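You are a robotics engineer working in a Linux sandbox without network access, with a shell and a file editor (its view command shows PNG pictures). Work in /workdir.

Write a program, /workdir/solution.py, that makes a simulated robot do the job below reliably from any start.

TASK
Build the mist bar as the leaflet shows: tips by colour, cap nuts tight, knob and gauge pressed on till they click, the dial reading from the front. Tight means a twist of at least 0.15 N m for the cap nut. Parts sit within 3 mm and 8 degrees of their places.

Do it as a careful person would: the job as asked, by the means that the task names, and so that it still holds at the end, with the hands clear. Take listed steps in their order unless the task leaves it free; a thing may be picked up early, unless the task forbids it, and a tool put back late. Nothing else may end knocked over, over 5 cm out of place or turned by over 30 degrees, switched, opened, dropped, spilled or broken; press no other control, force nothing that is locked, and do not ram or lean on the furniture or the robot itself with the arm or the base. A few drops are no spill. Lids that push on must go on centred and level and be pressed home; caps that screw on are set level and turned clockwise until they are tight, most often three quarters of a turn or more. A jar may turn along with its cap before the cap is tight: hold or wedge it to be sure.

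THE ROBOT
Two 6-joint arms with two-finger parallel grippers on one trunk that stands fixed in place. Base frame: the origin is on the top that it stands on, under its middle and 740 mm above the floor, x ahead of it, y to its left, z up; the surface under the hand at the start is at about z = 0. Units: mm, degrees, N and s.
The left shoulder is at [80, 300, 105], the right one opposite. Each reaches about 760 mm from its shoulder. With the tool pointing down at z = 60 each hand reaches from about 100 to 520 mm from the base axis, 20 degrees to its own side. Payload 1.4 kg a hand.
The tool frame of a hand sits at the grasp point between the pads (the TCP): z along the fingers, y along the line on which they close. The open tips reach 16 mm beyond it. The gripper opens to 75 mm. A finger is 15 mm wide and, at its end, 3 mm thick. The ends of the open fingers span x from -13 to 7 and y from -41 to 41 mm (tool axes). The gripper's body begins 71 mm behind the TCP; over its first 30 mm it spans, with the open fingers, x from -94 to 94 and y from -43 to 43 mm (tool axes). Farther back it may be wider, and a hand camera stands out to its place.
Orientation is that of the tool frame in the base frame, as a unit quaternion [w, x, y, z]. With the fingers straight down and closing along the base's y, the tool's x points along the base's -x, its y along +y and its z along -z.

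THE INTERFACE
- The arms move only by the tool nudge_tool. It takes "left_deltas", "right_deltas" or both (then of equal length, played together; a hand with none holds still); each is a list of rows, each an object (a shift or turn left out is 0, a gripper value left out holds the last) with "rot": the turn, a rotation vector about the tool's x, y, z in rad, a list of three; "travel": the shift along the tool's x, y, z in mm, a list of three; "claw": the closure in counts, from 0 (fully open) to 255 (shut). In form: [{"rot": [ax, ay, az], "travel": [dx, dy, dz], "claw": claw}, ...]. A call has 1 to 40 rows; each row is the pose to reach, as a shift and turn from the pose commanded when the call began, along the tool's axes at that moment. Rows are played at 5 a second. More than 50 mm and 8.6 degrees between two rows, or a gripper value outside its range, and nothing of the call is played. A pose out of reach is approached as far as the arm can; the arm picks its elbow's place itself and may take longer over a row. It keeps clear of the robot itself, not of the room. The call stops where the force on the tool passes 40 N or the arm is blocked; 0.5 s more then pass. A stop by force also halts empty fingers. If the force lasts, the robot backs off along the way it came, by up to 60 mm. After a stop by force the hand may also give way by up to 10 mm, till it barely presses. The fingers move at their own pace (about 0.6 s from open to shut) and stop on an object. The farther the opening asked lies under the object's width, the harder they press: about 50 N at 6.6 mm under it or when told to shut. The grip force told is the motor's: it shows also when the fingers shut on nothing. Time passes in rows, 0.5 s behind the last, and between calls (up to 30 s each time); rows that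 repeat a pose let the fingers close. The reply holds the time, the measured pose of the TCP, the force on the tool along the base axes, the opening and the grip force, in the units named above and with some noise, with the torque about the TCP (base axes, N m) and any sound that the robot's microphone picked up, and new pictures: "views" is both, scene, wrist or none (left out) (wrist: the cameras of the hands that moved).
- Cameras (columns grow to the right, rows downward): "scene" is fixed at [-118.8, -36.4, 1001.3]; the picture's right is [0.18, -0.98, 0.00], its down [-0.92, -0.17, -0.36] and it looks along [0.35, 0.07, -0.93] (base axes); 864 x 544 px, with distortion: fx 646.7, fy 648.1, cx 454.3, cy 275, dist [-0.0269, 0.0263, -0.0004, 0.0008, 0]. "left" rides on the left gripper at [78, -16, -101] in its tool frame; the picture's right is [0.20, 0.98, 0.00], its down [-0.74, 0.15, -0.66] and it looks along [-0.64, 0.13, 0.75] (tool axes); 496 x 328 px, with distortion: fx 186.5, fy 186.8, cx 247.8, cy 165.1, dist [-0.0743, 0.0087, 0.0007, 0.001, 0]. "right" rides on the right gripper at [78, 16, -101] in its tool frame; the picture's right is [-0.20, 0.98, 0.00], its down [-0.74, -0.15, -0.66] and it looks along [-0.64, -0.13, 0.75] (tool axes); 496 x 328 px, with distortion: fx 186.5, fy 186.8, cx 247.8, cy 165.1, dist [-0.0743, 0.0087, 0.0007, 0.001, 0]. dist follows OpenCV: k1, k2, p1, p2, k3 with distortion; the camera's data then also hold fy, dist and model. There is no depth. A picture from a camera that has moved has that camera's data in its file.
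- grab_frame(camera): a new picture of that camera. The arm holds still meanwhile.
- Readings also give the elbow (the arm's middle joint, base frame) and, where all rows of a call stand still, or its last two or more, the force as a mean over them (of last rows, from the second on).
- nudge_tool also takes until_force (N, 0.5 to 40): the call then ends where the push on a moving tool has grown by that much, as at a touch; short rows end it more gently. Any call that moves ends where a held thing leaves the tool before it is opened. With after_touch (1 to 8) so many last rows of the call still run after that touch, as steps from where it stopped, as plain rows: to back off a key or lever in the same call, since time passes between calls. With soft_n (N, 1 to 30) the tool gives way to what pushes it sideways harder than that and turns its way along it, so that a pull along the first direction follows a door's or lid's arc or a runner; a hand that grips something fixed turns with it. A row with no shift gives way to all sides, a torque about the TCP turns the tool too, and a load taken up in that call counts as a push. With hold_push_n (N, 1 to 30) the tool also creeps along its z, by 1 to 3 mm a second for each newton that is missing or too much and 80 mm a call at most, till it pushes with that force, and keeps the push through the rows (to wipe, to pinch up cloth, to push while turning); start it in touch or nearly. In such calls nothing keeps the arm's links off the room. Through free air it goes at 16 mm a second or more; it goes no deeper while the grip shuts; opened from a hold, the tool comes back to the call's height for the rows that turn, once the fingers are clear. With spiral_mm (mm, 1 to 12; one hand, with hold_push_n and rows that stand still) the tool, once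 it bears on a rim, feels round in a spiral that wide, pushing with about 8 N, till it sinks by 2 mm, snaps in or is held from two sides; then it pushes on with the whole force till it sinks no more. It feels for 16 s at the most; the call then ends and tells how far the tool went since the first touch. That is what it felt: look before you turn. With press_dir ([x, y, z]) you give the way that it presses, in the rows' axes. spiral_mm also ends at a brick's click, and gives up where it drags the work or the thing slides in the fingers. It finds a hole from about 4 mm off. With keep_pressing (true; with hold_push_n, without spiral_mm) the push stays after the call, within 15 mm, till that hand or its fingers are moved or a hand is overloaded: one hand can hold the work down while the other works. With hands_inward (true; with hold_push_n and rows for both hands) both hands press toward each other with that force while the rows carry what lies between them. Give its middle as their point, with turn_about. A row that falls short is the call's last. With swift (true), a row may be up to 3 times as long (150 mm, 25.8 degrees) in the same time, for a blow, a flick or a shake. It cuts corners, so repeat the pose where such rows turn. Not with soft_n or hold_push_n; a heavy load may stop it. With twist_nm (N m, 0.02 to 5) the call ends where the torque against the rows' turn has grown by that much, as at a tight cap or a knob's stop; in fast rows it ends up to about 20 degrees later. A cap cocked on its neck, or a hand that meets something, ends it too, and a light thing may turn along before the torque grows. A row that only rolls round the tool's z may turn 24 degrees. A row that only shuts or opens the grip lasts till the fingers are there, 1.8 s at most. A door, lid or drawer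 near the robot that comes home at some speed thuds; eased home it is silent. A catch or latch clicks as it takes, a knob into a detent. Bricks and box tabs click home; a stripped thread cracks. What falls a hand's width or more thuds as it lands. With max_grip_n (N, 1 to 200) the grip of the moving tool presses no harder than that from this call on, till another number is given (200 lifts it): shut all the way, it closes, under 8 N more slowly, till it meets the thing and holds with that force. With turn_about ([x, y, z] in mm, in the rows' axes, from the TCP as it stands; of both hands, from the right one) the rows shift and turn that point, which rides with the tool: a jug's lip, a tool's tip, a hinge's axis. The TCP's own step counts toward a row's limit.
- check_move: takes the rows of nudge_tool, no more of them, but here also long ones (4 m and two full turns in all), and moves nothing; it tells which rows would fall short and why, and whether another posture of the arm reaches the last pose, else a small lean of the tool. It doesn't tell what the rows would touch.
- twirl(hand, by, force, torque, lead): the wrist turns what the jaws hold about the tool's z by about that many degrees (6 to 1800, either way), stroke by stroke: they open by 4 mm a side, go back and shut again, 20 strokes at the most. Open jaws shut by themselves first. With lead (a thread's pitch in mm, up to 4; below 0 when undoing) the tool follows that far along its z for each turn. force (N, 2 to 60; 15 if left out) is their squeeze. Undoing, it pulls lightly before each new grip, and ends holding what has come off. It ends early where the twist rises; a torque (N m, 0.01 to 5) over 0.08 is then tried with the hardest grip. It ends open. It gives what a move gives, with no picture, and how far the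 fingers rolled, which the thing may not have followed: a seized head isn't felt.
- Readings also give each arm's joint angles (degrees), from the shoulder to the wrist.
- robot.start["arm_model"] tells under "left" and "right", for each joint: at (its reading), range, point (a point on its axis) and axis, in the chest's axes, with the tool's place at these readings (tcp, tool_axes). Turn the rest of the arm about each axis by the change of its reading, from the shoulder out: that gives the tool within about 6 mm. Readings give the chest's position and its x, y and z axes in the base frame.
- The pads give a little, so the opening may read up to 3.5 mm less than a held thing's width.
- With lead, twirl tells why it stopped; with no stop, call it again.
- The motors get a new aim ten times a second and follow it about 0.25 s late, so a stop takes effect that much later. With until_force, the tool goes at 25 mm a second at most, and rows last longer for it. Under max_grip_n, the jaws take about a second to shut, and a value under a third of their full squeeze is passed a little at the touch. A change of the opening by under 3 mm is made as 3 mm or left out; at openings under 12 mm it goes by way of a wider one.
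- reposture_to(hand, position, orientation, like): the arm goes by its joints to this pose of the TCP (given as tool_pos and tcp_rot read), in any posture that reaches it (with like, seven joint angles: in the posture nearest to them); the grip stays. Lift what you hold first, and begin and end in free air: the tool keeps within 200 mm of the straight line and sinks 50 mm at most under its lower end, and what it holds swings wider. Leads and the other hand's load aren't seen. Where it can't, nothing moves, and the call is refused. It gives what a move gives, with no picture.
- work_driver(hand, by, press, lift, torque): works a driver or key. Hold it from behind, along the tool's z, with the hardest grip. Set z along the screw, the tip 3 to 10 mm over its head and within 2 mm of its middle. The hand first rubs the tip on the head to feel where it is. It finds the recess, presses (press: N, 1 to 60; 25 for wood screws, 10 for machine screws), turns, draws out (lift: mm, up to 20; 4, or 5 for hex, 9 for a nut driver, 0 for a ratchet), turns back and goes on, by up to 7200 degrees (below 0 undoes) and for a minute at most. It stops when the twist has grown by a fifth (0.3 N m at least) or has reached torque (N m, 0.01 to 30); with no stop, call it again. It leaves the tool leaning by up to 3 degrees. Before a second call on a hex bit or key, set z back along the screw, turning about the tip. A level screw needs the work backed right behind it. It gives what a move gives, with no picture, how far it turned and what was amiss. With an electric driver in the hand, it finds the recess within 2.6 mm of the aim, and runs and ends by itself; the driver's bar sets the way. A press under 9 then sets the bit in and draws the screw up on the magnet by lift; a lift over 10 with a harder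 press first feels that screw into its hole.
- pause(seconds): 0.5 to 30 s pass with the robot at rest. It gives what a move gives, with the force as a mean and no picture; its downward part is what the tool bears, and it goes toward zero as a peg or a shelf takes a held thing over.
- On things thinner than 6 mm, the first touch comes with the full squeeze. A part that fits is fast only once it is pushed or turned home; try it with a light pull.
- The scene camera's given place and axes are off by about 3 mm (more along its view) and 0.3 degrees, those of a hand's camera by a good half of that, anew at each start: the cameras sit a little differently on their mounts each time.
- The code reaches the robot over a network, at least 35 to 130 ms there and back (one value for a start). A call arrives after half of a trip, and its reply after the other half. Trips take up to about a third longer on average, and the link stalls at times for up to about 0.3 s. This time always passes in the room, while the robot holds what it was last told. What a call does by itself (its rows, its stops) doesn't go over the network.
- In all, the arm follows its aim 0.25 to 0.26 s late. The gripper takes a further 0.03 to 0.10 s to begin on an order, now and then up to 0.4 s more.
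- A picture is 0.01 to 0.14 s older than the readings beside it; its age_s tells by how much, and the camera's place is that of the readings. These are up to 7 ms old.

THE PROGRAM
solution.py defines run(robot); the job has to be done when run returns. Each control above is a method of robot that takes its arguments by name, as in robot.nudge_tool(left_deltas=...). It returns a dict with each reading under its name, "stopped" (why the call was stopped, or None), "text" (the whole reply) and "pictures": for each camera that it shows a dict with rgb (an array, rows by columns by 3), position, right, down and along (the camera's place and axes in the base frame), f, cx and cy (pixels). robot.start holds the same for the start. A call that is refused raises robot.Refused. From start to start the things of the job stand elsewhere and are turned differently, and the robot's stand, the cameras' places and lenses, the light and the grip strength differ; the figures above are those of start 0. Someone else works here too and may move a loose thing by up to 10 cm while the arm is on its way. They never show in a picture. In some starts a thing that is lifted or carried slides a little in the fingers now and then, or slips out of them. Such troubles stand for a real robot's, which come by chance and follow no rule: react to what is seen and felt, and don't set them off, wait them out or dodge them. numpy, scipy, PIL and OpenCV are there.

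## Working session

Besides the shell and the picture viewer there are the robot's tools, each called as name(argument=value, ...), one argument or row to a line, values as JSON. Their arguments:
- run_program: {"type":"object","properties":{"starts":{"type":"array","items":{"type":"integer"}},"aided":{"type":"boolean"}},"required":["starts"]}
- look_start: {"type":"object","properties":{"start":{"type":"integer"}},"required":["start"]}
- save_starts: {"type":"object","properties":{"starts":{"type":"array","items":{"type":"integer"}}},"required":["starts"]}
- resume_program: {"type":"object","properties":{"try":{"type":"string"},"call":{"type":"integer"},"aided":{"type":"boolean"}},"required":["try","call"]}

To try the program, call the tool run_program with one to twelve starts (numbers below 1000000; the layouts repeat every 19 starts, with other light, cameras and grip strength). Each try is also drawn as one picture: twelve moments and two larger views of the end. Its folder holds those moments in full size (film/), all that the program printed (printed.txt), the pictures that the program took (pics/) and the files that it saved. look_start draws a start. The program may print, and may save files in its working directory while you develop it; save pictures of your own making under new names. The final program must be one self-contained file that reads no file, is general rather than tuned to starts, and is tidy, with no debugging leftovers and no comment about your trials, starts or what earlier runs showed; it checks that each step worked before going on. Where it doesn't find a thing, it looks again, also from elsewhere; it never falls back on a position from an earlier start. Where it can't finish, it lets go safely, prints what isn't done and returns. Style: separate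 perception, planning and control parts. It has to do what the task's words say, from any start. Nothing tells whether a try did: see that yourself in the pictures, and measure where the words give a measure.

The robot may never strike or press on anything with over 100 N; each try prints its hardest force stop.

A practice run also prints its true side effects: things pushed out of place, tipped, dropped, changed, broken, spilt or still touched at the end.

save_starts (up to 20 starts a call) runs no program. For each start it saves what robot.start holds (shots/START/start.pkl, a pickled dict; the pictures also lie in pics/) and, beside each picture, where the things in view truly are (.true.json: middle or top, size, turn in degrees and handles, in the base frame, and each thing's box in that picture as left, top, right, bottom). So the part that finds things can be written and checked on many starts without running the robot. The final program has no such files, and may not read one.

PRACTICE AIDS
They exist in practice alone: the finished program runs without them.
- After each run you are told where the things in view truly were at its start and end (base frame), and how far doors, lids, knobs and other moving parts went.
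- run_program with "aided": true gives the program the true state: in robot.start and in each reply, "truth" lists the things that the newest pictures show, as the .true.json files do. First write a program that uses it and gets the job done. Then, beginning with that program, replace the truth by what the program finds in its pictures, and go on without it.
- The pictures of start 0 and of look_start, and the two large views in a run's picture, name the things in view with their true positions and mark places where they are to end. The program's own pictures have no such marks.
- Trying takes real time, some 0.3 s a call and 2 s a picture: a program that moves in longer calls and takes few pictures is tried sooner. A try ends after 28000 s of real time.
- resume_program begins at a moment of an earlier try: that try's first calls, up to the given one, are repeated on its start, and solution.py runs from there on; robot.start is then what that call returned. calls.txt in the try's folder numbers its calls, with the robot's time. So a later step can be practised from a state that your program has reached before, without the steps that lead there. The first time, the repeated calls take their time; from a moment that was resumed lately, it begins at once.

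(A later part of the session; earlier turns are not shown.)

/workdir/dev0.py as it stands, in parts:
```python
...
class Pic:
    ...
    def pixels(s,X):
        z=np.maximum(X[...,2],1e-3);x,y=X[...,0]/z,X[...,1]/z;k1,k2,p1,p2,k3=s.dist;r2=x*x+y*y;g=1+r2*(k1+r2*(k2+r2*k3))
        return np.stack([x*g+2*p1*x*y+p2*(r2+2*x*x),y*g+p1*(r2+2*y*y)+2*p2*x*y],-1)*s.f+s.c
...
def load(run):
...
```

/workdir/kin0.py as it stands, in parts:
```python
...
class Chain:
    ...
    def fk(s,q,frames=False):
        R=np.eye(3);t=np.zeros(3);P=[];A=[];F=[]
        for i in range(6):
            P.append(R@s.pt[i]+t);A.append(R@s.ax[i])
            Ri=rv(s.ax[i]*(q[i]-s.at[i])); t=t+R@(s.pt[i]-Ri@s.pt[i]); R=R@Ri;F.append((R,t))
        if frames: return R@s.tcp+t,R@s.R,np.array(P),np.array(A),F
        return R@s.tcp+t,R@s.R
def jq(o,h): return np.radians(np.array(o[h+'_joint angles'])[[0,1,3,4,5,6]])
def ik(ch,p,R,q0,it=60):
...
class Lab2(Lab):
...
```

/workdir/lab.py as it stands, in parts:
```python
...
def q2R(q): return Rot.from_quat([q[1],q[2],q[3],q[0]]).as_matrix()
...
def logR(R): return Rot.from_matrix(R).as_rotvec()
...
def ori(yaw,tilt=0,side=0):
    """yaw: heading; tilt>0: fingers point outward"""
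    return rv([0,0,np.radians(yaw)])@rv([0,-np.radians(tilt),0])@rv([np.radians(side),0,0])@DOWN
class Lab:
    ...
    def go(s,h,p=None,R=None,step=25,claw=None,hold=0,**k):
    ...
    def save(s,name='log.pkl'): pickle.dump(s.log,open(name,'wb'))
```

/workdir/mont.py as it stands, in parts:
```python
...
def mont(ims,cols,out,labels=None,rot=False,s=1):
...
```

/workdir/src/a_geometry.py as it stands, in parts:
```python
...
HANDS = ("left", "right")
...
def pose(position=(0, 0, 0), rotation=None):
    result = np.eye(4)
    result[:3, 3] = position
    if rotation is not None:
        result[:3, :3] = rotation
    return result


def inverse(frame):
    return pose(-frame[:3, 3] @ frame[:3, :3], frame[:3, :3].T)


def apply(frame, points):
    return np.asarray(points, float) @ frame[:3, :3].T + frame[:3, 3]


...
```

View /workdir/tmp/m.png

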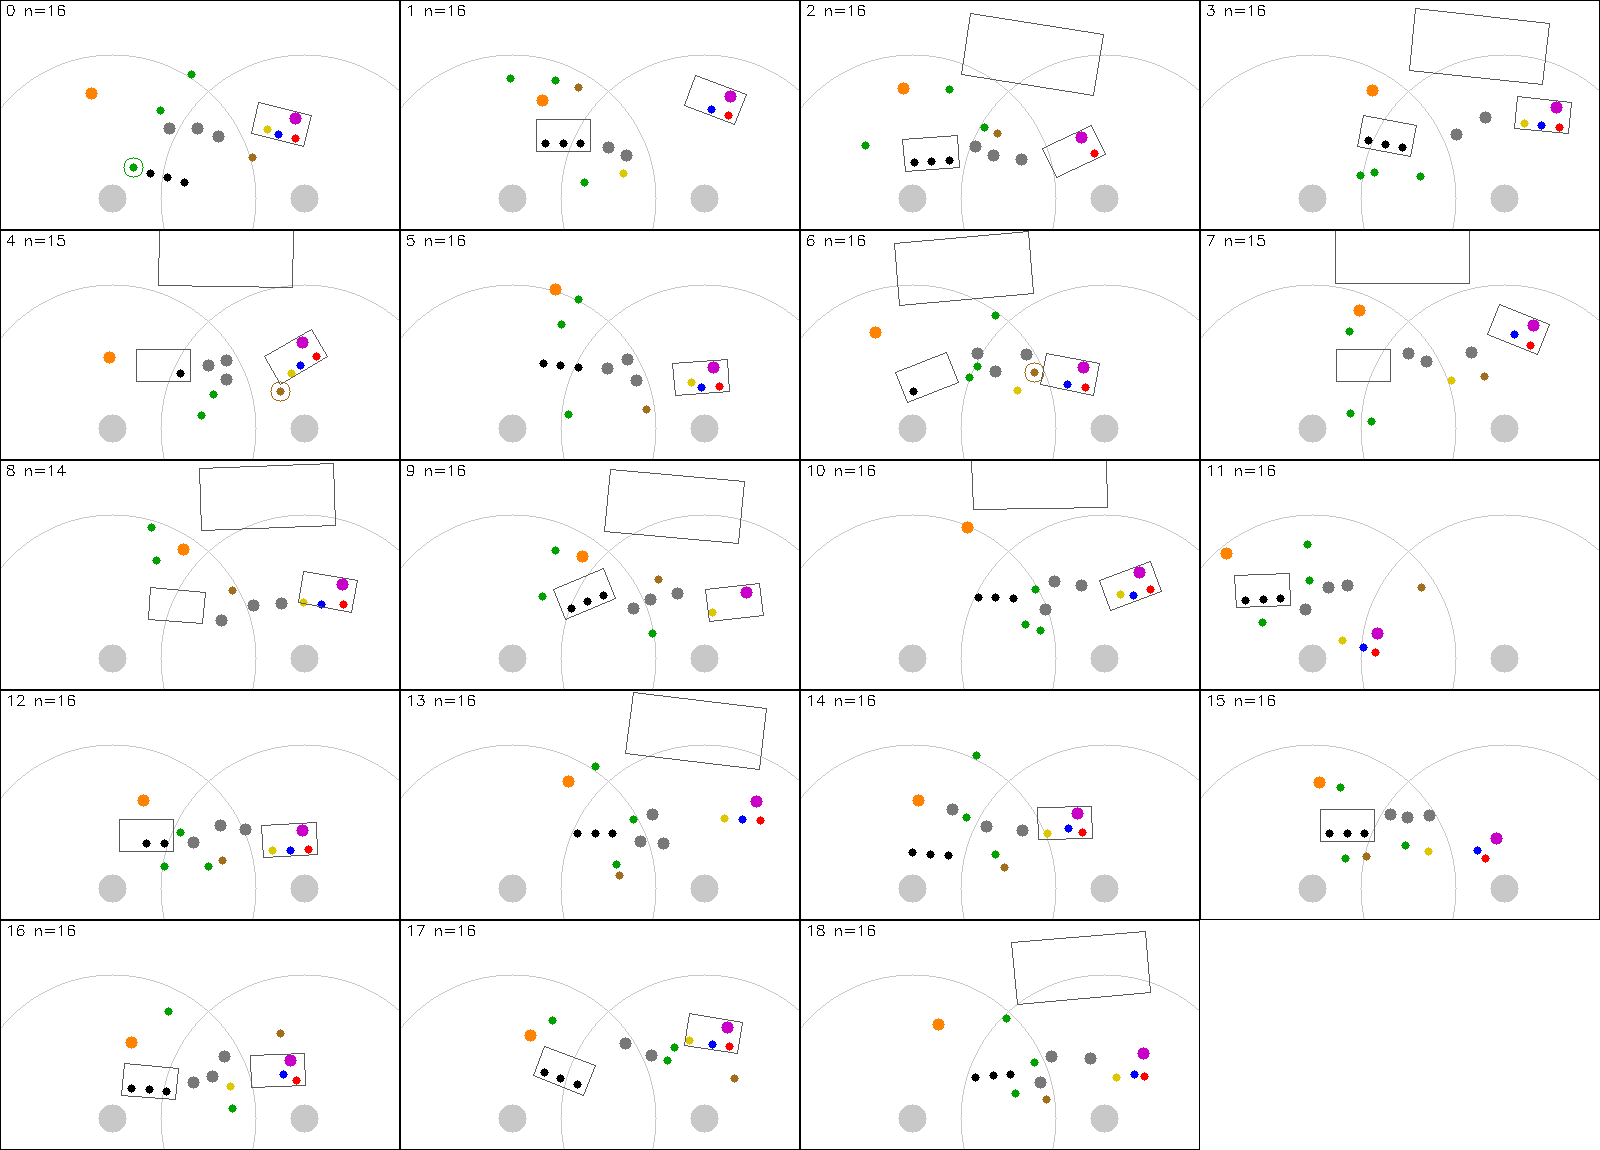

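```bash
cd /workdir && cat mont.py && cat > t12.py <<'EOF'
from dev0 import *
from mont import mont
ims=[];lab=[]
for s,h,i in((0,'left',18),(1,'right',10),(5,'left',20),(15,'right',24)):
    pics,bar=pickle.load(open(f'tmp/all{s}.pkl','rb'));p=[p for p in pics if p.hand==h][i]
    ims.append(cv2.resize(p.rgb[::-1,::-1,::-1],None,fx=1.7,fy=1.7,interpolation=cv2.INTER_CUBIC));lab.append(f'{s} {h} {p.T[:3,3].round()}')
mont(ims,2,'tmp/m.png',lab)
EOF
python t12.py
```

```text
import sys,cv2,numpy as np,os
def mont(ims,cols,out,labels=None,rot=False,s=1):
    ims=[im.copy() for im in ims]
    if rot: ims=[np.ascontiguousarray(im[::-1,::-1]) for im in ims]
    if s!=1: ims=[cv2.resize(im,None,fx=s,fy=s,interpolation=cv2.INTER_CUBIC if s>1 else cv2.INTER_AREA) for im in ims]
    H=max(i.shape[0] for i in ims);W=max(i.shape[1] for i in ims)
    ims=[cv2.copyMakeBorder(i,0,H-i.shape[0],0,W-i.shape[1],cv2.BORDER_CONSTANT) for i in ims]
    if labels:
        for im,l in zip(ims,labels): cv2.putText(im,str(l),(3,14),0,.5,(0,255,255),1,cv2.LINE_AA)
    while len(ims)%cols: ims.append(np.zeros_like(ims[0]))
    cv2.imwrite(out,np.vstack([np.hstack(ims[i:i+cols]) for i in range(0,len(ims),cols)]))
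if __name__=='__main__':
    fs=sys.argv[3:]
    mont([cv2.imread(f) for f in fs],int(sys.argv[1]),'tmp/m.png',[os.path.basename(f)[:-4] for f in fs],s=float(sys.argv[2]))
```

View /workdir/tmp/m.png

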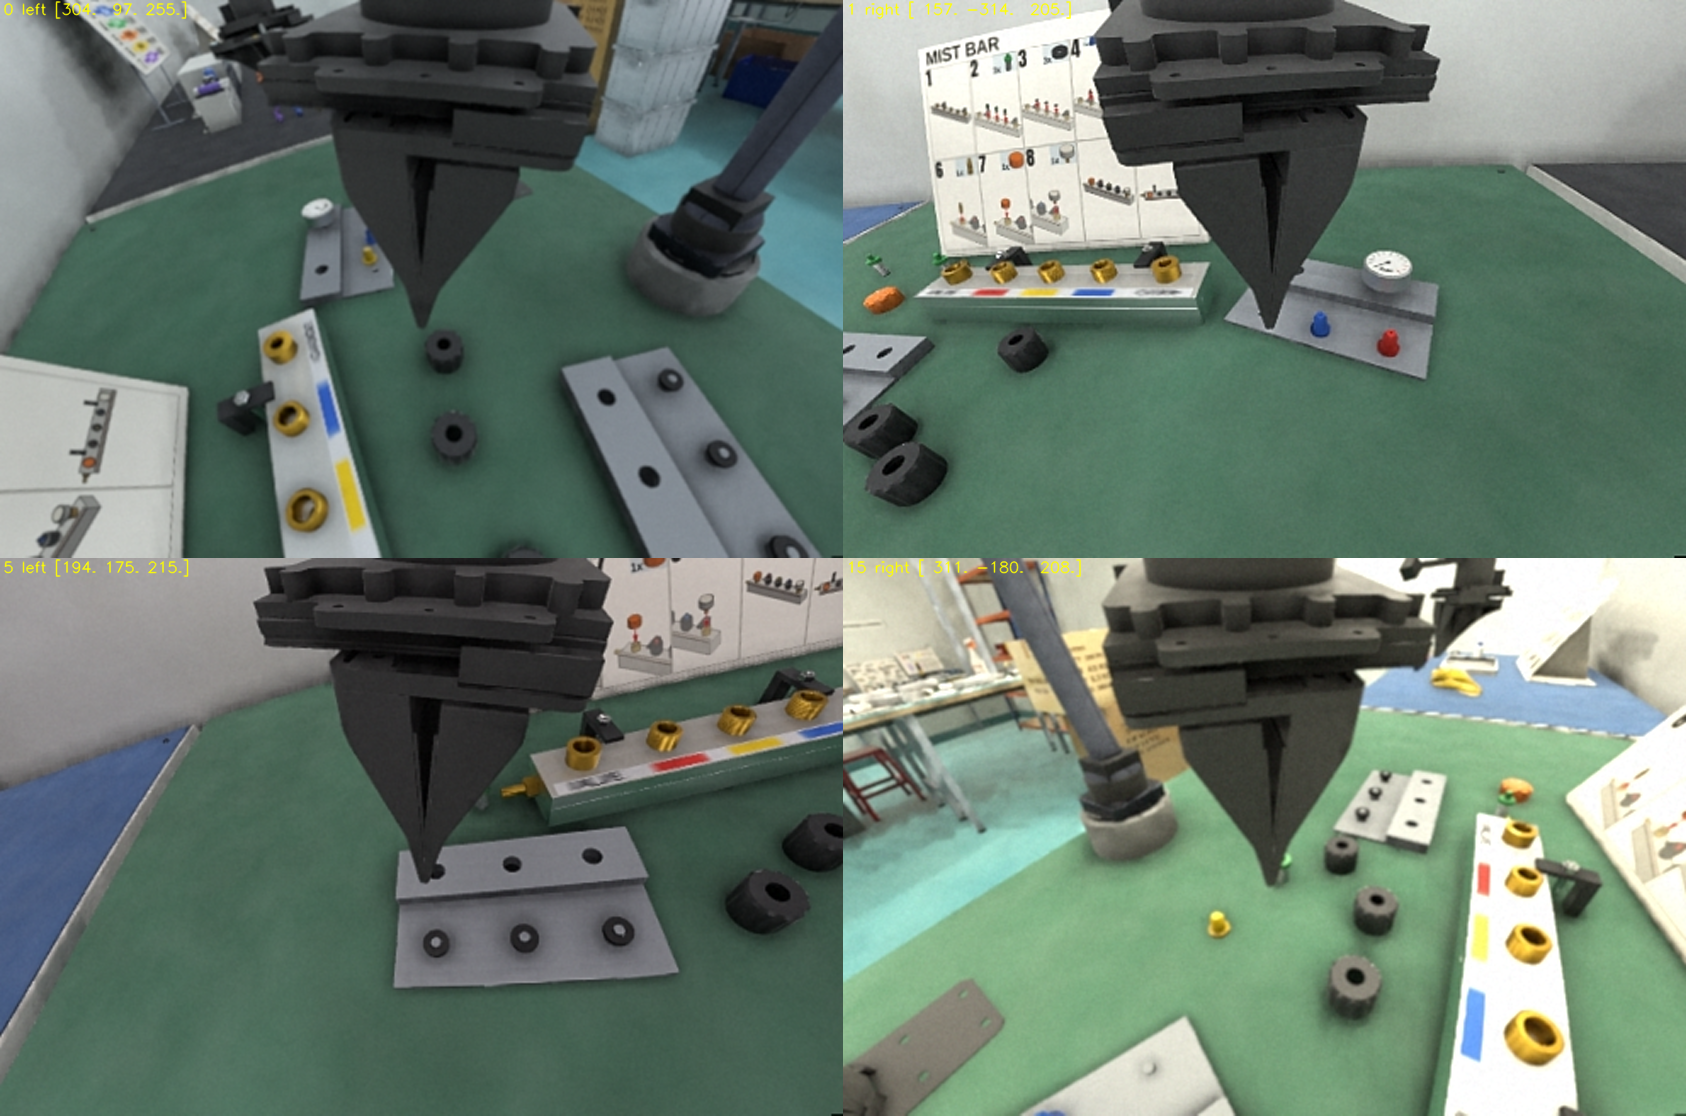

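```bash
cd /workdir && python -c "
import pickle,numpy as np
np.set_printoptions(precision=3,suppress=True,linewidth=170)
for s in (0,11):
  d=pickle.load(open(f'shots/{s}/start.pkl','rb'))
  m=d['arm_model']['left']
  for k,v in m.items(): print(k,np.array(v).tolist())
  print(d['left_joint angles'],d['left_tool_pos'])
print(d['text'][:1500])
"
cat > solution.py <<'EOF'
import sys
sys.path.insert(0,'/workdir')
from kin0 import *
def run(robot):
    L=Lab2(robot,dict(left=[0]*6,right=[0]*6));h='left'
    def sh(tag):
        p,R=L.pose(h);c=L.cmd[h];print(tag,'t %.1f'%L.last['time_s'],'err',p-c[0],np.degrees(logR(R@c[1].T)),'F',L.last[h+'_force'],L.last['stopped'])
    p=np.array([250,480,100.]);R=ori(40)
    L.go(h,p,R,claw=255);sh('go')
    for i in range(3): L.go(h,hold=1);sh('hold')
    p[2]=40;L.go(h,p);sh('down')
    for i in range(3): L.go(h,hold=1);sh('hold')
    for d in ([1,0,0],[1,0,0],[-1,0,0],[-.5,0,0],[0,.5,0],[0,1,0],[0,-1,0],[0,-1,0],[0,0,1],[0,0,-1],[0,0,-1]):
        p=p+d;L.go(h,p,hold=2);sh(str(d))
    for i in range(14):
        p=p+[0,0,-2.5];L.go(h,p,hold=1);sh('z %.1f'%p[2])
    for i in range(3): L.go(h,hold=4);sh('hold')
    print(L.last['text'])
    p[2]=40;L.go(h,p,hold=3);sh('up')
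    L.go(h,hold=9,hold_push_n=3);sh('push3');print(L.last['text'])
    L.go(h,hold=9);sh('after')
    L.save()
EOF
```

```text
at [0.37, 25.57, 0.0, 78.04, 77.61, 89.49, 0.31]
range [[-148.0, 173.0], [-88.0, 118.0], [0.0, 0.0], [2.0, 175.0], [-88.0, 88.0], [2.0, 178.0], [-118.0, 118.0]]
point [[60.0, 300.0, -40.9], [80.0, 299.8, 0.0], [80.0, 299.8, 0.0], [194.0, 299.1, 238.2], [446.2, 297.5, 238.8], [484.1, 297.2, 164.0], [443.9, 297.2, 129.6]]
axis [[0.0, 0.0, -1.0], [0.0065, 1.0, 0.0], [0.0, 0.0, 0.0], [0.0065, 1.0, 0.0], [0.0065, 1.0, 0.0], [0.9998, -0.0065, -0.0212], [0.0213, 0.0087, 0.9997]]
slides [False, False, False, False, False, False, False]
tcp [397.1, 296.1, -0.5]
tool_axes [[-0.9998, 0.0011, 0.0213], [0.0009, 1.0, -0.0087], [-0.0213, -0.0087, -0.9997]]
[0.4, 25.6, 0.0, 78.0, 77.6, 89.5, 0.3] [397.1, 296.1, 104.4]
at [-62.22, 21.33, 0.0, 82.28, 75.25, 90.42, -62.05]
range [[-148.0, 173.0], [-88.0, 118.0], [0.0, 0.0], [2.0, 175.0], [-88.0, 88.0], [2.0, 178.0], [-118.0, 118.0]]
point [[60.0, 300.0, -40.9], [69.3, 317.7, 0.0], [69.3, 317.7, 0.0], [114.1, 402.6, 246.0], [231.7, 625.8, 246.6], [250.8, 662.0, 173.4], [232.5, 627.9, 137.3]]
axis [[0.0, 0.0, -1.0], [-0.8847, 0.4661, 0.0], [0.0, 0.0, 0.0], [-0.8847, 0.4661, 0.0], [-0.8847, 0.4661, 0.0], [0.4661, 0.8845, 0.0199], [-0.0028, -0.021, 0.9998]]
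slides [False, False, False, False, False, False, False]
tcp [188.8, 630.5, 6.2]
tool_axes [[-1.0, -0.0029, -0.0028], [-0.003, 0.9998, 0.021], [0.0028, 0.021, -0.9998]]
[-62.2, 21.3, 0.0, 82.3, 75.2, 90.4, -62.1] [188.8, 630.4, 111.1]
time_s: 0.0
left_tool_pos: [188.8, 630.4, 111.1]
left_tcp_rot: [0.002, -0.002, 1.0, 0.011]
left_force: [-0.7, 0.1, -0.6]
left_ft_torque: [0.02, 0.0, -0.01]
left_width: 75.0
left_grip_force: 0.1
left_joint angles: [-62.2, 21.3, 0.0, 82.3, 75.2, 90.4, -62.1]
left_elbow: [114.0, 402.9, 351.0]
right_tool_pos: [398.4, -296.6, 119.2]
right_tcp_rot: [-0.016, 0.0, 1.0, 0.002]
right_force: [1.1, -0.4, 0.2]
right_ft_torque: [-0.03, 0.01, -0.02]
right_width: 75.0
right_grip_force: 0.1
right_joint angles: [0.4, 26.6, 0.0, 73.3, 81.9, 89.7, 0.4]
right_elbow: [198.0, -299.0, 340.9]
chest position: [-0.0, 0.1, 104.9]
chest axes: [[1.0, 0.0, 0.0], [0.0, 1.0, 0.0], [0.0, 0.0, 1.0]]
```

run_program(
  starts=[1],
  aided=true,
)

```text
start 1: the program ran to its end; ended at 48 s after 39 calls; force stops 0; side effects: none; picture: runs/006_start1/film.png
truly, at the start (base frame, mm): green strainer middle [434.0, 304.0, 18.0], turned -176.0 degrees; black seal middle [232.0, 195.0, 14.0], turned -90.0 degrees; red spray tip middle [319.0, -376.0, 13.0], turned -111.0 degrees; green strainer middle [109.0, 73.0, 18.0], turned -130.0 degrees; black seal middle [232.0, 140.0, 14.0], turned -90.0 degrees; yellow spray tip middle [138.0, -48.0, 9.0], turned 26.0 degrees; green strainer middle [429.0, 164.0, 18.0], turned 99.0 degrees; black seal middle [232.0, 85.0, 14.0], turned -90.0 degrees; blue spray tip middle [338.0, -324.0, 13.0], turned -111.0 degrees; brass valve spool middle [407.0, 92.0, 19.0], turned 137.0 degrees; cap nut middle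 [218.0, -3.0, 13.0], turned -151.0 degrees; cap nut middle [195.0, -59.0, 13.0], turned -86.0 degrees; orange valve knob middle [367.0, 204.0, 9.0], turned 110.0 degrees; pressure gauge middle [380.0, -383.0, 23.0], turned -111.0 degrees; tip board middle [368.0, -335.0, 7.0], turned -111.0 degrees; strainer board middle [258.0, 140.0, 9.0], turned -90.0 degrees
truly, at the end (base frame, mm): green strainer middle [434.0, 304.0, 18.0], turned -176.0 degrees; black seal middle [232.0, 195.0, 14.0], turned -90.0 degrees; red spray tip middle [319.0, -376.0, 13.0], turned -111.0 degrees; green strainer middle [109.0, 73.0, 18.0], turned -130.0 degrees; black seal middle [232.0, 140.0, 14.0], turned -90.0 degrees; yellow spray tip middle [138.0, -48.0, 9.0], turned 26.0 degrees; green strainer middle [429.0, 164.0, 18.0], turned 99.0 degrees; black seal middle [232.0, 85.0, 14.0], turned -90.0 degrees; blue spray tip middle [338.0, -324.0, 13.0], turned -111.0 degrees; brass valve spool middle [407.0, 92.0, 19.0], turned 137.0 degrees; cap nut middle [218.0, -3.0, 13.0], turned -151.0 degrees; cap nut middle [195.0, -59.0, 13.0], turned -86.0 degrees; orange valve knob middle [367.0, 204.0, 9.0], turned 110.0 degrees; pressure gauge middle [380.0, -383.0, 23.0], turned -111.0 degrees; tip board middle [368.0, -335.0, 7.0], turned -111.0 degrees; strainer board middle [258.0, 140.0, 9.0], turned -90.0 degrees
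None
z 14.0 t 32.3 err [ 0.2 -0.3  3. ] [ 0.22  0.08 -0.12] F [-0.1, 0.0, 0.0] None
z 11.5 t 33.2 err [ 0.3 -0.2  5.2] [ 0.22  0.08 -0.12] F [0.5, 1.3, 5.1] None
z 9.0 t 34.2 err [ 0.4 -0.3  7.7] [ 0.22  0.08 -0.23] F [-0.1, -0.1, 5.2] None
z 6.5 t 35.2 err [ 0.5 -0.4 10.1] [ 0.22  0.08 -0.23] F [0.4, 0.0, 6.6] None
z 4.0 t 36.2 err [ 0.5 -0.3 12.6] [ 0.25 -0.03 -0.23] F [1.6, 0.9, 10.5] None
hold t 37.7 err [ 0.5 -0.3 12.6] [ 0.25 -0.03 -0.23] F [1.7, 1.5, 10.0] None
hold t 39.3 err [ 0.5 -0.3 12.6] [ 0.25 -0.03 -0.23] F [1.3, 2.3, 10.9] None
hold t 40.9 err [ 0.5 -0.3 12.6] [ 0.25 -0.03 -0.23] F [1.2, 0.9, 10.8] None
time_s: 40.9
left_tool_pos: [251.0, 479.2, 16.6]
left_tcp_rot: [0.001, -0.34, 0.94, 0.002]
left_force: [1.2, 0.9, 10.8]
left_mean force: [1.26, 1.54, 9.96]
left_ft_torque: [-0.06, 0.1, -0.02]
left_width: 0.0
left_grip_force: 41.5
left_joint angles: [-42.6, 12.3, 0.0, 116.4, 51.2, 90.2, -2.8]
left_elbow: [116.2, 350.9, 363.1]
right_tool_pos: [395.8, -296.0, 121.7]
right_tcp_rot: [-0.02, -0.001, 1.0, 0.003]
right_force: [0.8, 0.3, -1.1]
right_mean force: [-0.11, 0.22, 0.04]
right_ft_torque: [0.01, 0.0, 0.03]
right_width: 74.9
right_grip_force: 0.1
right_joint angles: [0.4, 26.6, 0.0, 72.9, 82.8, 89.6, 0.4]
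right_elbow: [197.9, -299.0, 341.0]
left joints allow a turn about the tool's z of: [120.0, -130.0]
chest position: [0.0, 0.0, 105.0]
chest axes: [[1.0, 0.0, 0.0001], [0.0, 1.0, 0.0002], [-0.0001, -0.0002, 1.0]]
up t 42.5 err [ 0.7  0.1 -1.1] [-0.01  0.36 -0.12] F [0.9, 0.8, -1.0] None
push3 t 45.0 err [  0.9   0.4 -20.4] [ 0.22  0.08 -0.23] F [-0.1, -0.8, 0.6] None
time_s: 45.0
left_tool_pos: [251.4, 479.9, 19.6]
left_tcp_rot: [0.0, -0.34, 0.94, 0.002]
left_force: [-0.1, -0.8, 0.6]
left_mean force: [0.35, 0.4, 2.17]
left_ft_torque: [-0.02, 0.01, 0.04]
left_width: 0.0
left_grip_force: 41.2
left_joint angles: [-42.7, 12.3, 0.0, 115.6, 52.1, 90.2, -2.9]
left_elbow: [116.0, 352.1, 363.0]
right_tool_pos: [395.8, -296.1, 121.7]
right_tcp_rot: [-0.02, -0.001, 1.0, 0.003]
right_force: [0.5, -0.1, 0.0]
right_mean force: [0.1, -0.05, -0.04]
right_ft_torque: [-0.02, 0.01, -0.03]
right_width: 74.9
right_grip_force: 0.1
right_joint angles: [0.4, 26.6, 0.0, 72.9, 82.8, 89.6, 0.4]
right_elbow: [197.9, -299.0, 341.0]
left joints allow a turn about the tool's z of: [120.0, -130.0]
chest position: [0.0, 0.0, 105.0]
chest axes: [[1.0, 0.0, 0.0], [0.0, 1.0, 0.0], [0.0, 0.0, 1.0]]
after t 47.6 err [  0.9   0.3 -20.4] [ 0.22  0.08 -0.23] F [0.3, -0.3, 1.3] None
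```

```bash
cd /workdir && head -32 runs/006_start1/printed.txt
```

```text
go t 2.6 err [-0.5  0.3 -0.5] [ 0.14  0.29 -0.27] F [-3.7, -2.5, -1.5] None
hold t 3.5 err [-1.   0.5 -0.4] [ 0.07  0.15 -0.12] F [-0.3, -1.4, 0.0] None
hold t 4.5 err [-1.   0.5 -0.4] [ 0.07  0.15 -0.12] F [0.4, 0.0, -0.3] None
hold t 5.5 err [-1.   0.5 -0.4] [ 0.07  0.15 -0.12] F [-1.2, -1.4, 0.0] None
down t 6.7 err [0.5 2.4 2.6] [ 0.22  0.08 -0.23] F [0.3, 1.2, 0.6] None
hold t 7.6 err [0.5 2.2 2.7] [ 0.22  0.08 -0.23] F [-1.1, 0.9, -0.9] None
hold t 8.6 err [0.4 2.2 2.7] [ 0.22  0.08 -0.23] F [-0.5, -0.8, 0.5] None
hold t 9.6 err [0.4 2.2 2.7] [ 0.22  0.08 -0.23] F [0.3, 0.6, 0.1] None
[1, 0, 0] t 10.8 err [0.  0.9 2.4] [ 0.18  0.19 -0.23] F [0.2, 0.5, 0.5] None
[1, 0, 0] t 11.9 err [-0.3  0.4  2.3] [ 0.18  0.19 -0.27] F [-0.7, 0.3, 0.4] None
[-1, 0, 0] t 13.1 err [0.5 0.8 1.9] [ 0.22  0.08 -0.23] F [0.2, -0.2, -0.2] None
[-0.5, 0, 0] t 14.3 err [-0.1  0.1  0.8] [ 0.03  0.25 -0.12] F [0.7, -0.5, 0.1] None
[0, 0.5, 0] t 15.5 err [-0.1 -0.5  0.9] [ 0.03  0.25 -0.12] F [0.0, 1.2, 1.3] None
[0, 1, 0] t 16.6 err [-0.2 -1.4  0.9] [ 0.03  0.25 -0.12] F [-0.8, -1.1, 0.2] None
[0, -1, 0] t 17.8 err [-0.1 -0.4  0.9] [ 0.03  0.25 -0.12] F [-1.0, -1.0, -0.3] None
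[0, -1, 0] t 19.0 err [0.4 0.4 0.9] [ 0.18  0.19 -0.23] F [0.9, 0.7, 0.1] None
[0, 0, 1] t 20.1 err [ 0.2  0.4 -0.1] [ 0.18  0.19 -0.23] F [0.2, -0.1, -0.3] None
[0, 0, -1] t 21.3 err [0.2 0.4 0.9] [ 0.18  0.19 -0.23] F [-0.5, 0.2, 0.2] None
[0, 0, -1] t 22.5 err [0.3 0.7 1.8] [ 0.18  0.19 -0.12] F [0.9, 0.1, 0.3] None
z 36.5 t 23.5 err [0.3 0.5 2.6] [ 0.22  0.08 -0.23] F [0.5, -0.2, 0.2] None
z 34.0 t 24.5 err [0.1 0.2 3.3] [ 0.22  0.08 -0.23] F [-0.3, 0.3, 1.3] None
z 31.5 t 25.4 err [0.7 0.  2.9] [ 0.22  0.08 -0.23] F [2.8, 2.9, 0.9] None
z 29.0 t 26.4 err [0.9 0.8 3.2] [ 0.22  0.08 -0.12] F [-0.7, -0.2, 0.7] None
z 26.5 t 27.4 err [1.1 0.9 3.4] [ 0.22  0.08 -0.12] F [0.2, 1.1, 0.5] None
z 24.0 t 28.4 err [0.6 0.7 2.8] [ 0.22  0.08 -0.12] F [0.0, 0.3, 0.7] None
z 21.5 t 29.3 err [ 0.3 -0.1  2.1] [ 0.22  0.08 -0.12] F [1.0, 1.5, 1.7] None
z 19.0 t 30.3 err [-0.4 -1.   2. ] [ 0.07  0.15 -0.23] F [0.4, 0.0, 0.5] None
z 16.5 t 31.3 err [ 0.3 -0.7  2.6] [ 0.22  0.08 -0.23] F [0.1, 0.3, 0.7] None
z 14.0 t 32.3 err [ 0.2 -0.3  3. ] [ 0.22  0.08 -0.12] F [-0.1, 0.0, 0.0] None
z 11.5 t 33.2 err [ 0.3 -0.2  5.2] [ 0.22  0.08 -0.12] F [0.5, 1.3, 5.1] None
z 9.0 t 34.2 err [ 0.4 -0.3  7.7] [ 0.22  0.08 -0.23] F [-0.1, -0.1, 5.2] None
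z 6.5 t 35.2 err [ 0.5 -0.4 10.1] [ 0.22  0.08 -0.23] F [0.4, 0.0, 6.6] None
```

```bash
cd /workdir && cat > t13.py <<'EOF'
from kin0 import *
for s in (0,1,5,15):
    log=pickle.load(open(f'runs/005_start{s}/log.pkl','rb'));st=log[0][2]
    for h in('left','right'):
        ch=Chain(st['arm_model'][h],np.array(st['chest position']));prev=None;E=[];Dq=[]
        for n,k,o in log:
            if n!='nudge_tool' or h+'_deltas' not in k: prev=None if n=='reposture_to' else prev; continue
            q=ik(ch,np.array(o[h+'_tool_pos']),q2R(o[h+'_tcp_rot']),jq(o,h))[0];qc=ik(ch,*o['_cmd'][h],q)[0]
            if prev is not None: E.append(np.degrees(qc-q));Dq.append(np.degrees(q-prev))
            prev=q
        E=np.array(E);Dq=np.array(Dq)
        print(s,h)
        for nm,m in(('big+',Dq>3),('big-',Dq<-3),('sm+',(Dq>.25)&(Dq<2)),('sm-',(Dq<-.25)&(Dq>-2))):
            print('   ',nm,' '.join('%5.2f±%.2f'%(np.median(E[m[:,j],j]),E[m[:,j],j].std()) if m[:,j].any() else '          ' for j in range(6)))
p=[o for n,k,o in log if o.get('pictures')][5]['pictures']
for v in p.values(): print({k:(x.tolist() if hasattr(x,'tolist') else x) for k,x in v.items() if k!='rgb'})
EOF
python t13.py
```

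```text
0 left
    big+  0.08±0.16  0.15±0.15  0.10±0.32  0.22±0.30  0.32±0.18  0.15±0.21
    big- -0.17±0.18  0.09±0.28 -0.08±0.21 -0.40±0.23 -0.30±0.29 -0.31±0.20
    sm+  0.06±0.18  0.18±0.14  0.33±0.21  0.16±0.18  0.27±0.24  0.10±0.32
    sm-  0.00±0.12 -0.26±0.12 -0.14±0.15 -0.25±0.20 -0.14±0.14 -0.01±0.14
0 right
    big+  0.07±0.11  0.17±0.25  0.17±0.30  0.14±0.18  0.26±0.13  0.18±0.18
    big- -0.12±0.18 -0.30±0.34 -0.10±0.27 -0.22±0.27 -0.17±0.20 -0.22±0.15
    sm+  0.10±0.15  0.18±0.18  0.38±0.24  0.17±0.17  0.04±0.17  0.06±0.23
    sm- -0.24±0.14 -0.45±0.34 -0.35±0.19 -0.43±0.31 -0.31±0.32 -0.21±0.24
1 left
    big+  0.03±14.93  0.34±16.88  0.15±17.08 -0.41±12.25  0.48±13.00 15.87±51.05
    big- -0.31±17.60 10.44±19.96 -0.42±15.66  0.02±7.23  4.80±16.15 -0.07±48.46
    sm+ -0.34±13.54  0.29±24.30  0.17±7.65  0.32±5.25  0.29±15.59 33.65±35.99
    sm- -0.19±23.66  0.11±20.34 -1.90±19.35  0.14±4.02 13.85±16.42 -0.08±48.06
1 right
    big+  0.13±0.15  0.31±0.23 -0.08±0.26  0.18±0.19  0.30±0.15  0.23±0.24
    big- -0.07±0.11  0.05±0.25 -0.39±0.42 -0.09±0.46 -0.25±0.23 -0.17±0.15
    sm+  0.15±0.09  0.18±0.29  0.23±0.24  0.42±0.28  0.34±0.17  0.11±0.18
    sm- -0.02±0.13 -0.33±0.09 -0.28±0.30 -0.19±0.24 -0.35±0.22  0.01±0.00
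5 left
    big+  0.18±0.19  0.12±0.25  0.05±0.25  0.17±0.29  0.25±0.16  0.32±0.28
    big- -0.18±0.26 -0.19±0.19 -0.13±0.25 -0.12±0.24 -0.22±0.11 -0.31±0.10
    sm+  0.11±0.24  0.36±0.20 -0.02±0.24  0.33±0.15  0.09±0.21  0.57±0.11
    sm- -0.02±0.22 -0.09±0.25 -0.20±0.27 -0.16±0.18 -0.17±0.16 -0.04±0.34
5 right
    big+  0.03±0.15  0.12±0.32  0.15±0.38  0.30±0.17  0.21±0.32  0.12±0.15
    big- -0.10±0.17 -0.37±0.30 -0.06±0.29 -0.33±0.27 -0.23±0.15 -0.35±0.15
    sm+  0.11±0.07  0.22±0.31  0.19±0.28  0.19±0.21  0.24±0.05  0.14±0.12
    sm- -0.13±0.06 -0.15±0.39 -0.26±0.10 -0.22±0.24 -0.20±0.26 -0.20±0.09
15 left
    big+  0.22±0.17  0.18±0.19 -0.05±0.29  0.22±0.21  0.22±0.18  0.21±0.20
    big- -0.18±0.17 -0.01±0.23 -0.21±0.22  0.04±0.26 -0.21±0.26 -0.09±0.18
    sm+  0.29±0.20  0.15±0.22  0.23±0.36  0.22±0.27  0.11±0.14  0.23±0.27
    sm- -0.04±0.06 -0.21±0.32 -0.23±0.20 -0.30±0.29 -0.15±0.29 -0.02±0.20
15 right
    big+  0.07±0.11  0.31±0.34  0.24±0.38  0.34±0.37  0.20±0.19  0.15±0.21
    big- -0.16±0.20 -0.15±0.28 -0.35±0.39 -0.28±0.26 -0.26±0.16 -0.16±0.27
    sm+  0.12±0.10  0.19±0.13  0.04±0.21  0.09±0.20  0.16±0.16  0.02±0.16
    sm- -0.22±0.14 -0.22±0.21 -0.14±0.24 -0.35±0.11 -0.25±0.10 -0.09±0.15
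{'position': [182.8, 284.1, 251.8], 'right': [-0.2041, 0.9789, -0.0042], 'down': [0.7403, 0.1571, 0.6537], 'along': [0.6406, 0.1303, -0.7568], 'f': 186.5, 'cx': 247.8, 'cy': 165.1, 'fy': 186.8, 'dist': [-0.0743, 0.0087, 0.0007, 0.001, 0.0], 'model': 'radial', 'age_s': 0.102}
```

```bash
cd /workdir
cat > t14.py <<'EOF'
from dev0 import *
from mont import mont
ims=[];lab=[]
pics,bar=pickle.load(open(f'tmp/all1.pkl','rb'))
for h in HANDS:
  for i in (0,2,4):
    p=[p for p in pics if p.hand==h][i];Ti=inverse(p.mount);s=7
    for sg in ((-1,1) if i==0 else (0,)):
        c=p.pixels(apply(Ti,[0,sg*p.width/2,0])).round().astype(int);w=28 
        im=cv2.resize(np.clip((p.rgb[c[1]-28:c[1]+32,c[0]-w:c[0]+w,::-1]/255.)**.7*330,0,255).astype('u1'),None,fx=s,fy=s,interpolation=cv2.INTER_CUBIC)
        for g in(-1,1):
            for P in ([5.5,0,15.5],[-5,0,14],[5.5,2.5,15.5],[6,0,0],[6,6,0],[-13,0,0],[6,0,-14],[6,8,-14]):
                u=p.pixels(apply(Ti,[P[0],g*(p.width/2+P[1]),P[2]]))-c+[w,28];cv2.circle(im,tuple(((u+.5)*s).astype(int).tolist()),2,(255,0,255),-1)
        ims.append(im[::-1,::-1]);lab.append(f'{h} {p.width}')
mont(ims,4,'tmp/m.png',lab)
EOF
python t14.py
```

```text
(no output)
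```

View /workdir/tmp/m.png

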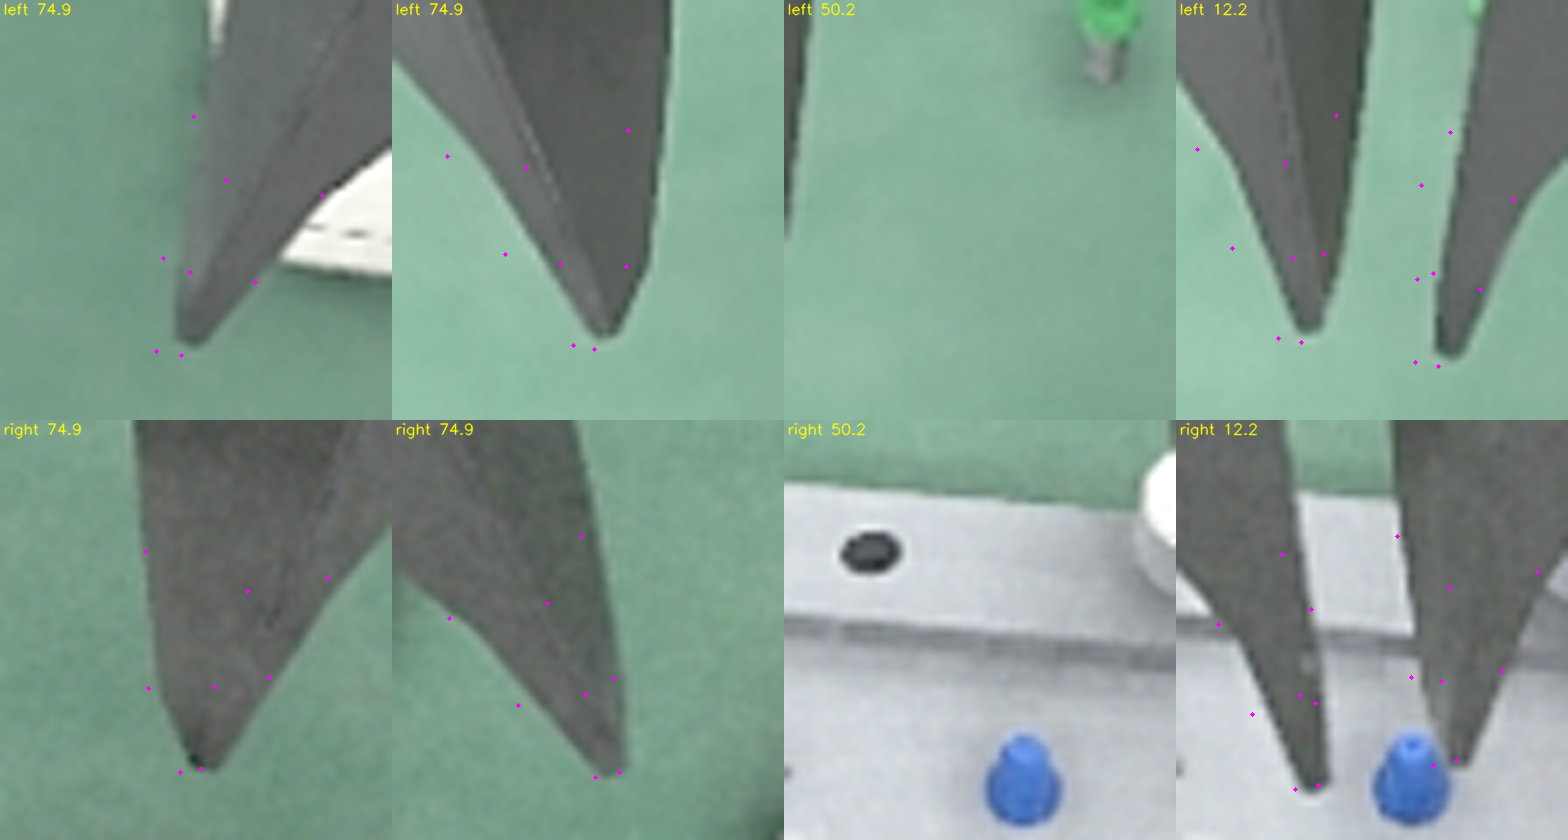

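```bash
cd /workdir && cat > solution.py <<'EOF'
import sys
sys.path.insert(0,'/workdir')
from kin0 import *
def run(robot):
    L=Lab2(robot,dict(left=[0]*6,right=[0]*6));h='left';ch=L.ch[h]
    p=np.array([330,40,120.]);R=ori(-40)
    L.go(h,p,R,claw=255,hold=2);p[2]=100;L.go(h,p,hold=2)
    q0=ik(ch,p,R,jq(L.last,h))[0]
    out=[]
    for j in range(5):
        res=[]
        for d in np.r_[np.arange(0,1.01,.1),np.arange(.9,-.9,-.1)]:
            q=q0.copy();q[j]+=np.radians(d);L.go(h,*ch.fk(q))
            pp,RR=L.pose(h);P,A=ch.fk(q0,True)[2:4];v=np.cross(A[j],p-P[j])
            res.append(np.degrees((pp-p)@v/(v@v)))
        print(j,'lever %.0f'%np.linalg.norm(v),' '.join('%.2f'%r for r in res))
        L.go(h,p,R,hold=2)
EOF
```

```text
(no output)
```

run_program(
  starts=[1,5],
  aided=true,
)

```text
start 1: the program ran to its end; ended at 124 s after 152 calls; force stops 0; side effects: none; picture: runs/007_start1/film.png
truly, at the start (base frame, mm): green strainer middle [434.0, 304.0, 18.0], turned -176.0 degrees; black seal middle [232.0, 195.0, 14.0], turned -90.0 degrees; red spray tip middle [319.0, -376.0, 13.0], turned -111.0 degrees; green strainer middle [109.0, 73.0, 18.0], turned -130.0 degrees; black seal middle [232.0, 140.0, 14.0], turned -90.0 degrees; yellow spray tip middle [138.0, -48.0, 9.0], turned 26.0 degrees; green strainer middle [429.0, 164.0, 18.0], turned 99.0 degrees; black seal middle [232.0, 85.0, 14.0], turned -90.0 degrees; blue spray tip middle [338.0, -324.0, 13.0], turned -111.0 degrees; brass valve spool middle [407.0, 92.0, 19.0], turned 137.0 degrees; cap nut middle [218.0, -3.0, 13.0], turned -151.0 degrees; cap nut middle [195.0, -59.0, 13.0], turned -86.0 degrees; orange valve knob middle [367.0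, 204.0, 9.0], turned 110.0 degrees; pressure gauge middle [380.0, -383.0, 23.0], turned -111.0 degrees; tip board middle [368.0, -335.0, 7.0], turned -111.0 degrees; strainer board middle [258.0, 140.0, 9.0], turned -90.0 degrees
truly, at the end (base frame, mm): green strainer middle [434.0, 304.0, 18.0], turned -176.0 degrees; black seal middle [232.0, 195.0, 14.0], turned -90.0 degrees; red spray tip middle [319.0, -376.0, 13.0], turned -111.0 degrees; green strainer middle [109.0, 73.0, 18.0], turned -130.0 degrees; black seal middle [232.0, 140.0, 14.0], turned -90.0 degrees; yellow spray tip middle [138.0, -48.0, 9.0], turned 26.0 degrees; green strainer middle [429.0, 164.0, 18.0], turned 99.0 degrees; black seal middle [232.0, 85.0, 14.0], turned -90.0 degrees; blue spray tip middle [338.0, -324.0, 13.0], turned -111.0 degrees; brass valve spool middle [407.0, 92.0, 19.0], turned 137.0 degrees; cap nut middle [218.0, -3.0, 13.0], turned -151.0 degrees; cap nut middle [195.0, -59.0, 13.0], turned -86.0 degrees; orange valve knob middle [367.0, 204.0, 9.0], turned 110.0 degrees; pressure gauge middle [380.0, -383.0, 23.0], turned -111.0 degrees; tip board middle [368.0, -335.0, 7.0], turned -111.0 degrees; strainer board middle [258.0, 140.0, 9.0], turned -90.0 degrees
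0 lever 375 0.03 0.04 0.04 0.16 0.30 0.41 0.54 0.53 0.93 0.97 0.97 0.97 0.91 0.67 0.70 0.68 0.53 0.54 0.25 0.27 0.01 0.05 -0.11 -0.14 -0.13 -0.29 -0.46 -0.45 -0.59
1 lever 355 -0.02 -0.05 0.16 0.18 0.18 0.36 0.32 0.44 0.40 0.73 0.84 0.87 0.89 0.81 0.81 0.73 0.65 0.61 0.63 0.47 0.45 0.45 0.32 -0.05 -0.26 -0.23 -0.24 -0.45 -0.44
2 lever 306 -0.01 0.15 0.13 0.13 0.55 0.53 0.99 0.84 0.76 0.93 1.27 1.24 1.11 0.90 0.94 0.74 0.68 0.71 0.72 0.54 0.53 0.17 0.16 -0.34 0.00 -0.01 -0.78 -0.84 -0.81
3 lever 244 -0.07 -0.02 -0.01 0.26 0.22 0.21 0.36 0.64 0.51 0.48 0.63 0.65 0.65 0.73 0.74 0.64 0.59 0.28 0.27 0.30 0.04 0.18 0.12 -0.00 -0.17 -0.17 -0.27 -0.51 -0.47
4 lever 166 0.20 0.20 0.59 0.69 0.59 0.76 0.99 0.86 0.86 0.86 0.86 0.86 0.69 0.69 0.62 0.57 0.59 0.62 0.47 0.18 0.25 0.27 0.16 0.06 0.08 0.03 -0.09 -0.40 -0.19

start 5: the program ran to its end; ended at 123 s after 152 calls; force stops 0; side effects: none; picture: runs/007_start5/film.png
truly, at the start (base frame, mm): green strainer middle [104.0, 122.0, 18.0], turned -28.0 degrees; black seal middle [264.0, 201.0, 14.0], turned -97.0 degrees; red spray tip middle [191.0, -348.0, 13.0], turned -86.0 degrees; green strainer middle [384.0, 146.0, 18.0], turned -149.0 degrees; black seal middle [256.0, 147.0, 14.0], turned -97.0 degrees; yellow spray tip middle [202.0, -261.0, 13.0], turned -166.0 degrees; green strainer middle [462.0, 92.0, 18.0], turned -54.0 degrees; black seal middle [249.0, 92.0, 14.0], turned -97.0 degrees; blue spray tip middle [187.0, -293.0, 13.0], turned -86.0 degrees; brass valve spool middle [119.0, -121.0, 19.0], turned 176.0 degrees; cap nut middle [247.0, 1.0, 13.0], turned -138.0 degrees; cap nut middle [276.0, -61.0, 13.0], turned -79.0 degrees; cap nut middle [211.0, -89.0, 13.0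], turned -100.0 degrees; orange valve knob middle [494.0, 164.0, 9.0], turned 89.0 degrees; pressure gauge middle [250.0, -329.0, 23.0], turned -86.0 degrees; tip board middle [219.0, -291.0, 7.0], turned -86.0 degrees
truly, at the end (base frame, mm): green strainer middle [104.0, 122.0, 18.0], turned -28.0 degrees; red spray tip middle [191.0, -348.0, 13.0], turned -86.0 degrees; green strainer middle [384.0, 146.0, 18.0], turned -149.0 degrees; yellow spray tip middle [202.0, -261.0, 13.0], turned -166.0 degrees; green strainer middle [462.0, 92.0, 18.0], turned -54.0 degrees; black seal middle [249.0, 92.0, 14.0], turned -97.0 degrees; blue spray tip middle [187.0, -293.0, 13.0], turned -86.0 degrees; brass valve spool middle [119.0, -121.0, 19.0], turned 176.0 degrees; cap nut middle [247.0, 1.0, 13.0], turned -138.0 degrees; cap nut middle [276.0, -61.0, 13.0], turned -79.0 degrees; cap nut middle [211.0, -89.0, 13.0], turned -100.0 degrees; orange valve knob middle [494.0, 164.0, 9.0], turned 89.0 degrees; pressure gauge middle [250.0, -329.0, 23.0], turned -86.0 degrees; strainer board middle [282.0, 143.0, 9.0], turned -97.0 degrees; tip board middle [219.0, -291.0, 7.0], turned -86.0 degrees; leaflet middle [599.0, -139.0, 133.0], turned -90.0 degrees
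0 lever 375 -0.08 -0.01 0.04 0.18 0.26 0.42 0.57 0.56 0.80 0.77 0.89 0.89 0.81 0.78 0.88 0.62 0.58 0.54 0.42 0.26 0.26 -0.01 0.02 -0.15 -0.14 -0.38 -0.49 -0.61 -0.81
1 lever 355 0.05 0.13 0.13 0.13 0.13 0.21 0.39 0.40 0.47 0.76 0.73 0.73 0.92 0.91 0.89 0.65 0.63 0.79 0.81 0.75 0.73 0.39 0.24 0.24 0.18 0.18 -0.29 -0.34 -0.34
2 lever 306 0.08 -0.05 0.10 0.46 0.42 0.50 0.92 0.90 0.85 1.19 1.15 1.21 1.18 1.04 0.54 0.52 0.51 0.53 0.39 0.25 0.29 -0.15 -0.16 -0.17 -0.65 -0.58 -0.54 -0.49 -0.86
3 lever 244 0.18 0.18 0.10 0.13 0.14 0.68 0.63 0.63 0.67 0.78 0.78 0.77 0.79 0.77 0.43 0.42 0.44 0.40 0.41 0.37 -0.07 -0.04 -0.04 -0.04 -0.05 -0.15 -0.19 -0.36 -0.58
4 lever 166 -0.04 -0.04 -0.12 0.37 0.35 0.44 0.67 0.62 0.65 0.99 0.87 0.99 0.70 0.70 0.55 0.50 0.55 0.55 0.48 0.48 0.36 0.36 0.26 0.14 0.14 0.09 0.07 -0.18 -0.32
```

```bash
cd /workdir && cat > t15.py <<'EOF'
from dev0 import *
from mont import mont
ims=[];lab=[]
for run in('runs/003_start0','runs/004_start0'):
    log,pics=load(run)
    last=None
    for p in pics:
        if 5<p.width<45 and p.o[p.hand+'_grip_force']>5 and p.tool[2,3]>55 and round(p.width)!=last:
            last=round(p.width);c=p.pixels(apply(inverse(p.mount),[0,0,10])).round().astype(int)
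            ims.append(cv2.resize(p.rgb[c[1]-42:c[1]+38,c[0]-36:c[0]+36,::-1],None,fx=4,fy=4,interpolation=cv2.INTER_CUBIC)[::-1,::-1]);lab.append(f'{p.width}')
print(len(ims));mont(ims[:12],6,'tmp/m.png',lab)
EOF
python t15.py
```

```text
10
```

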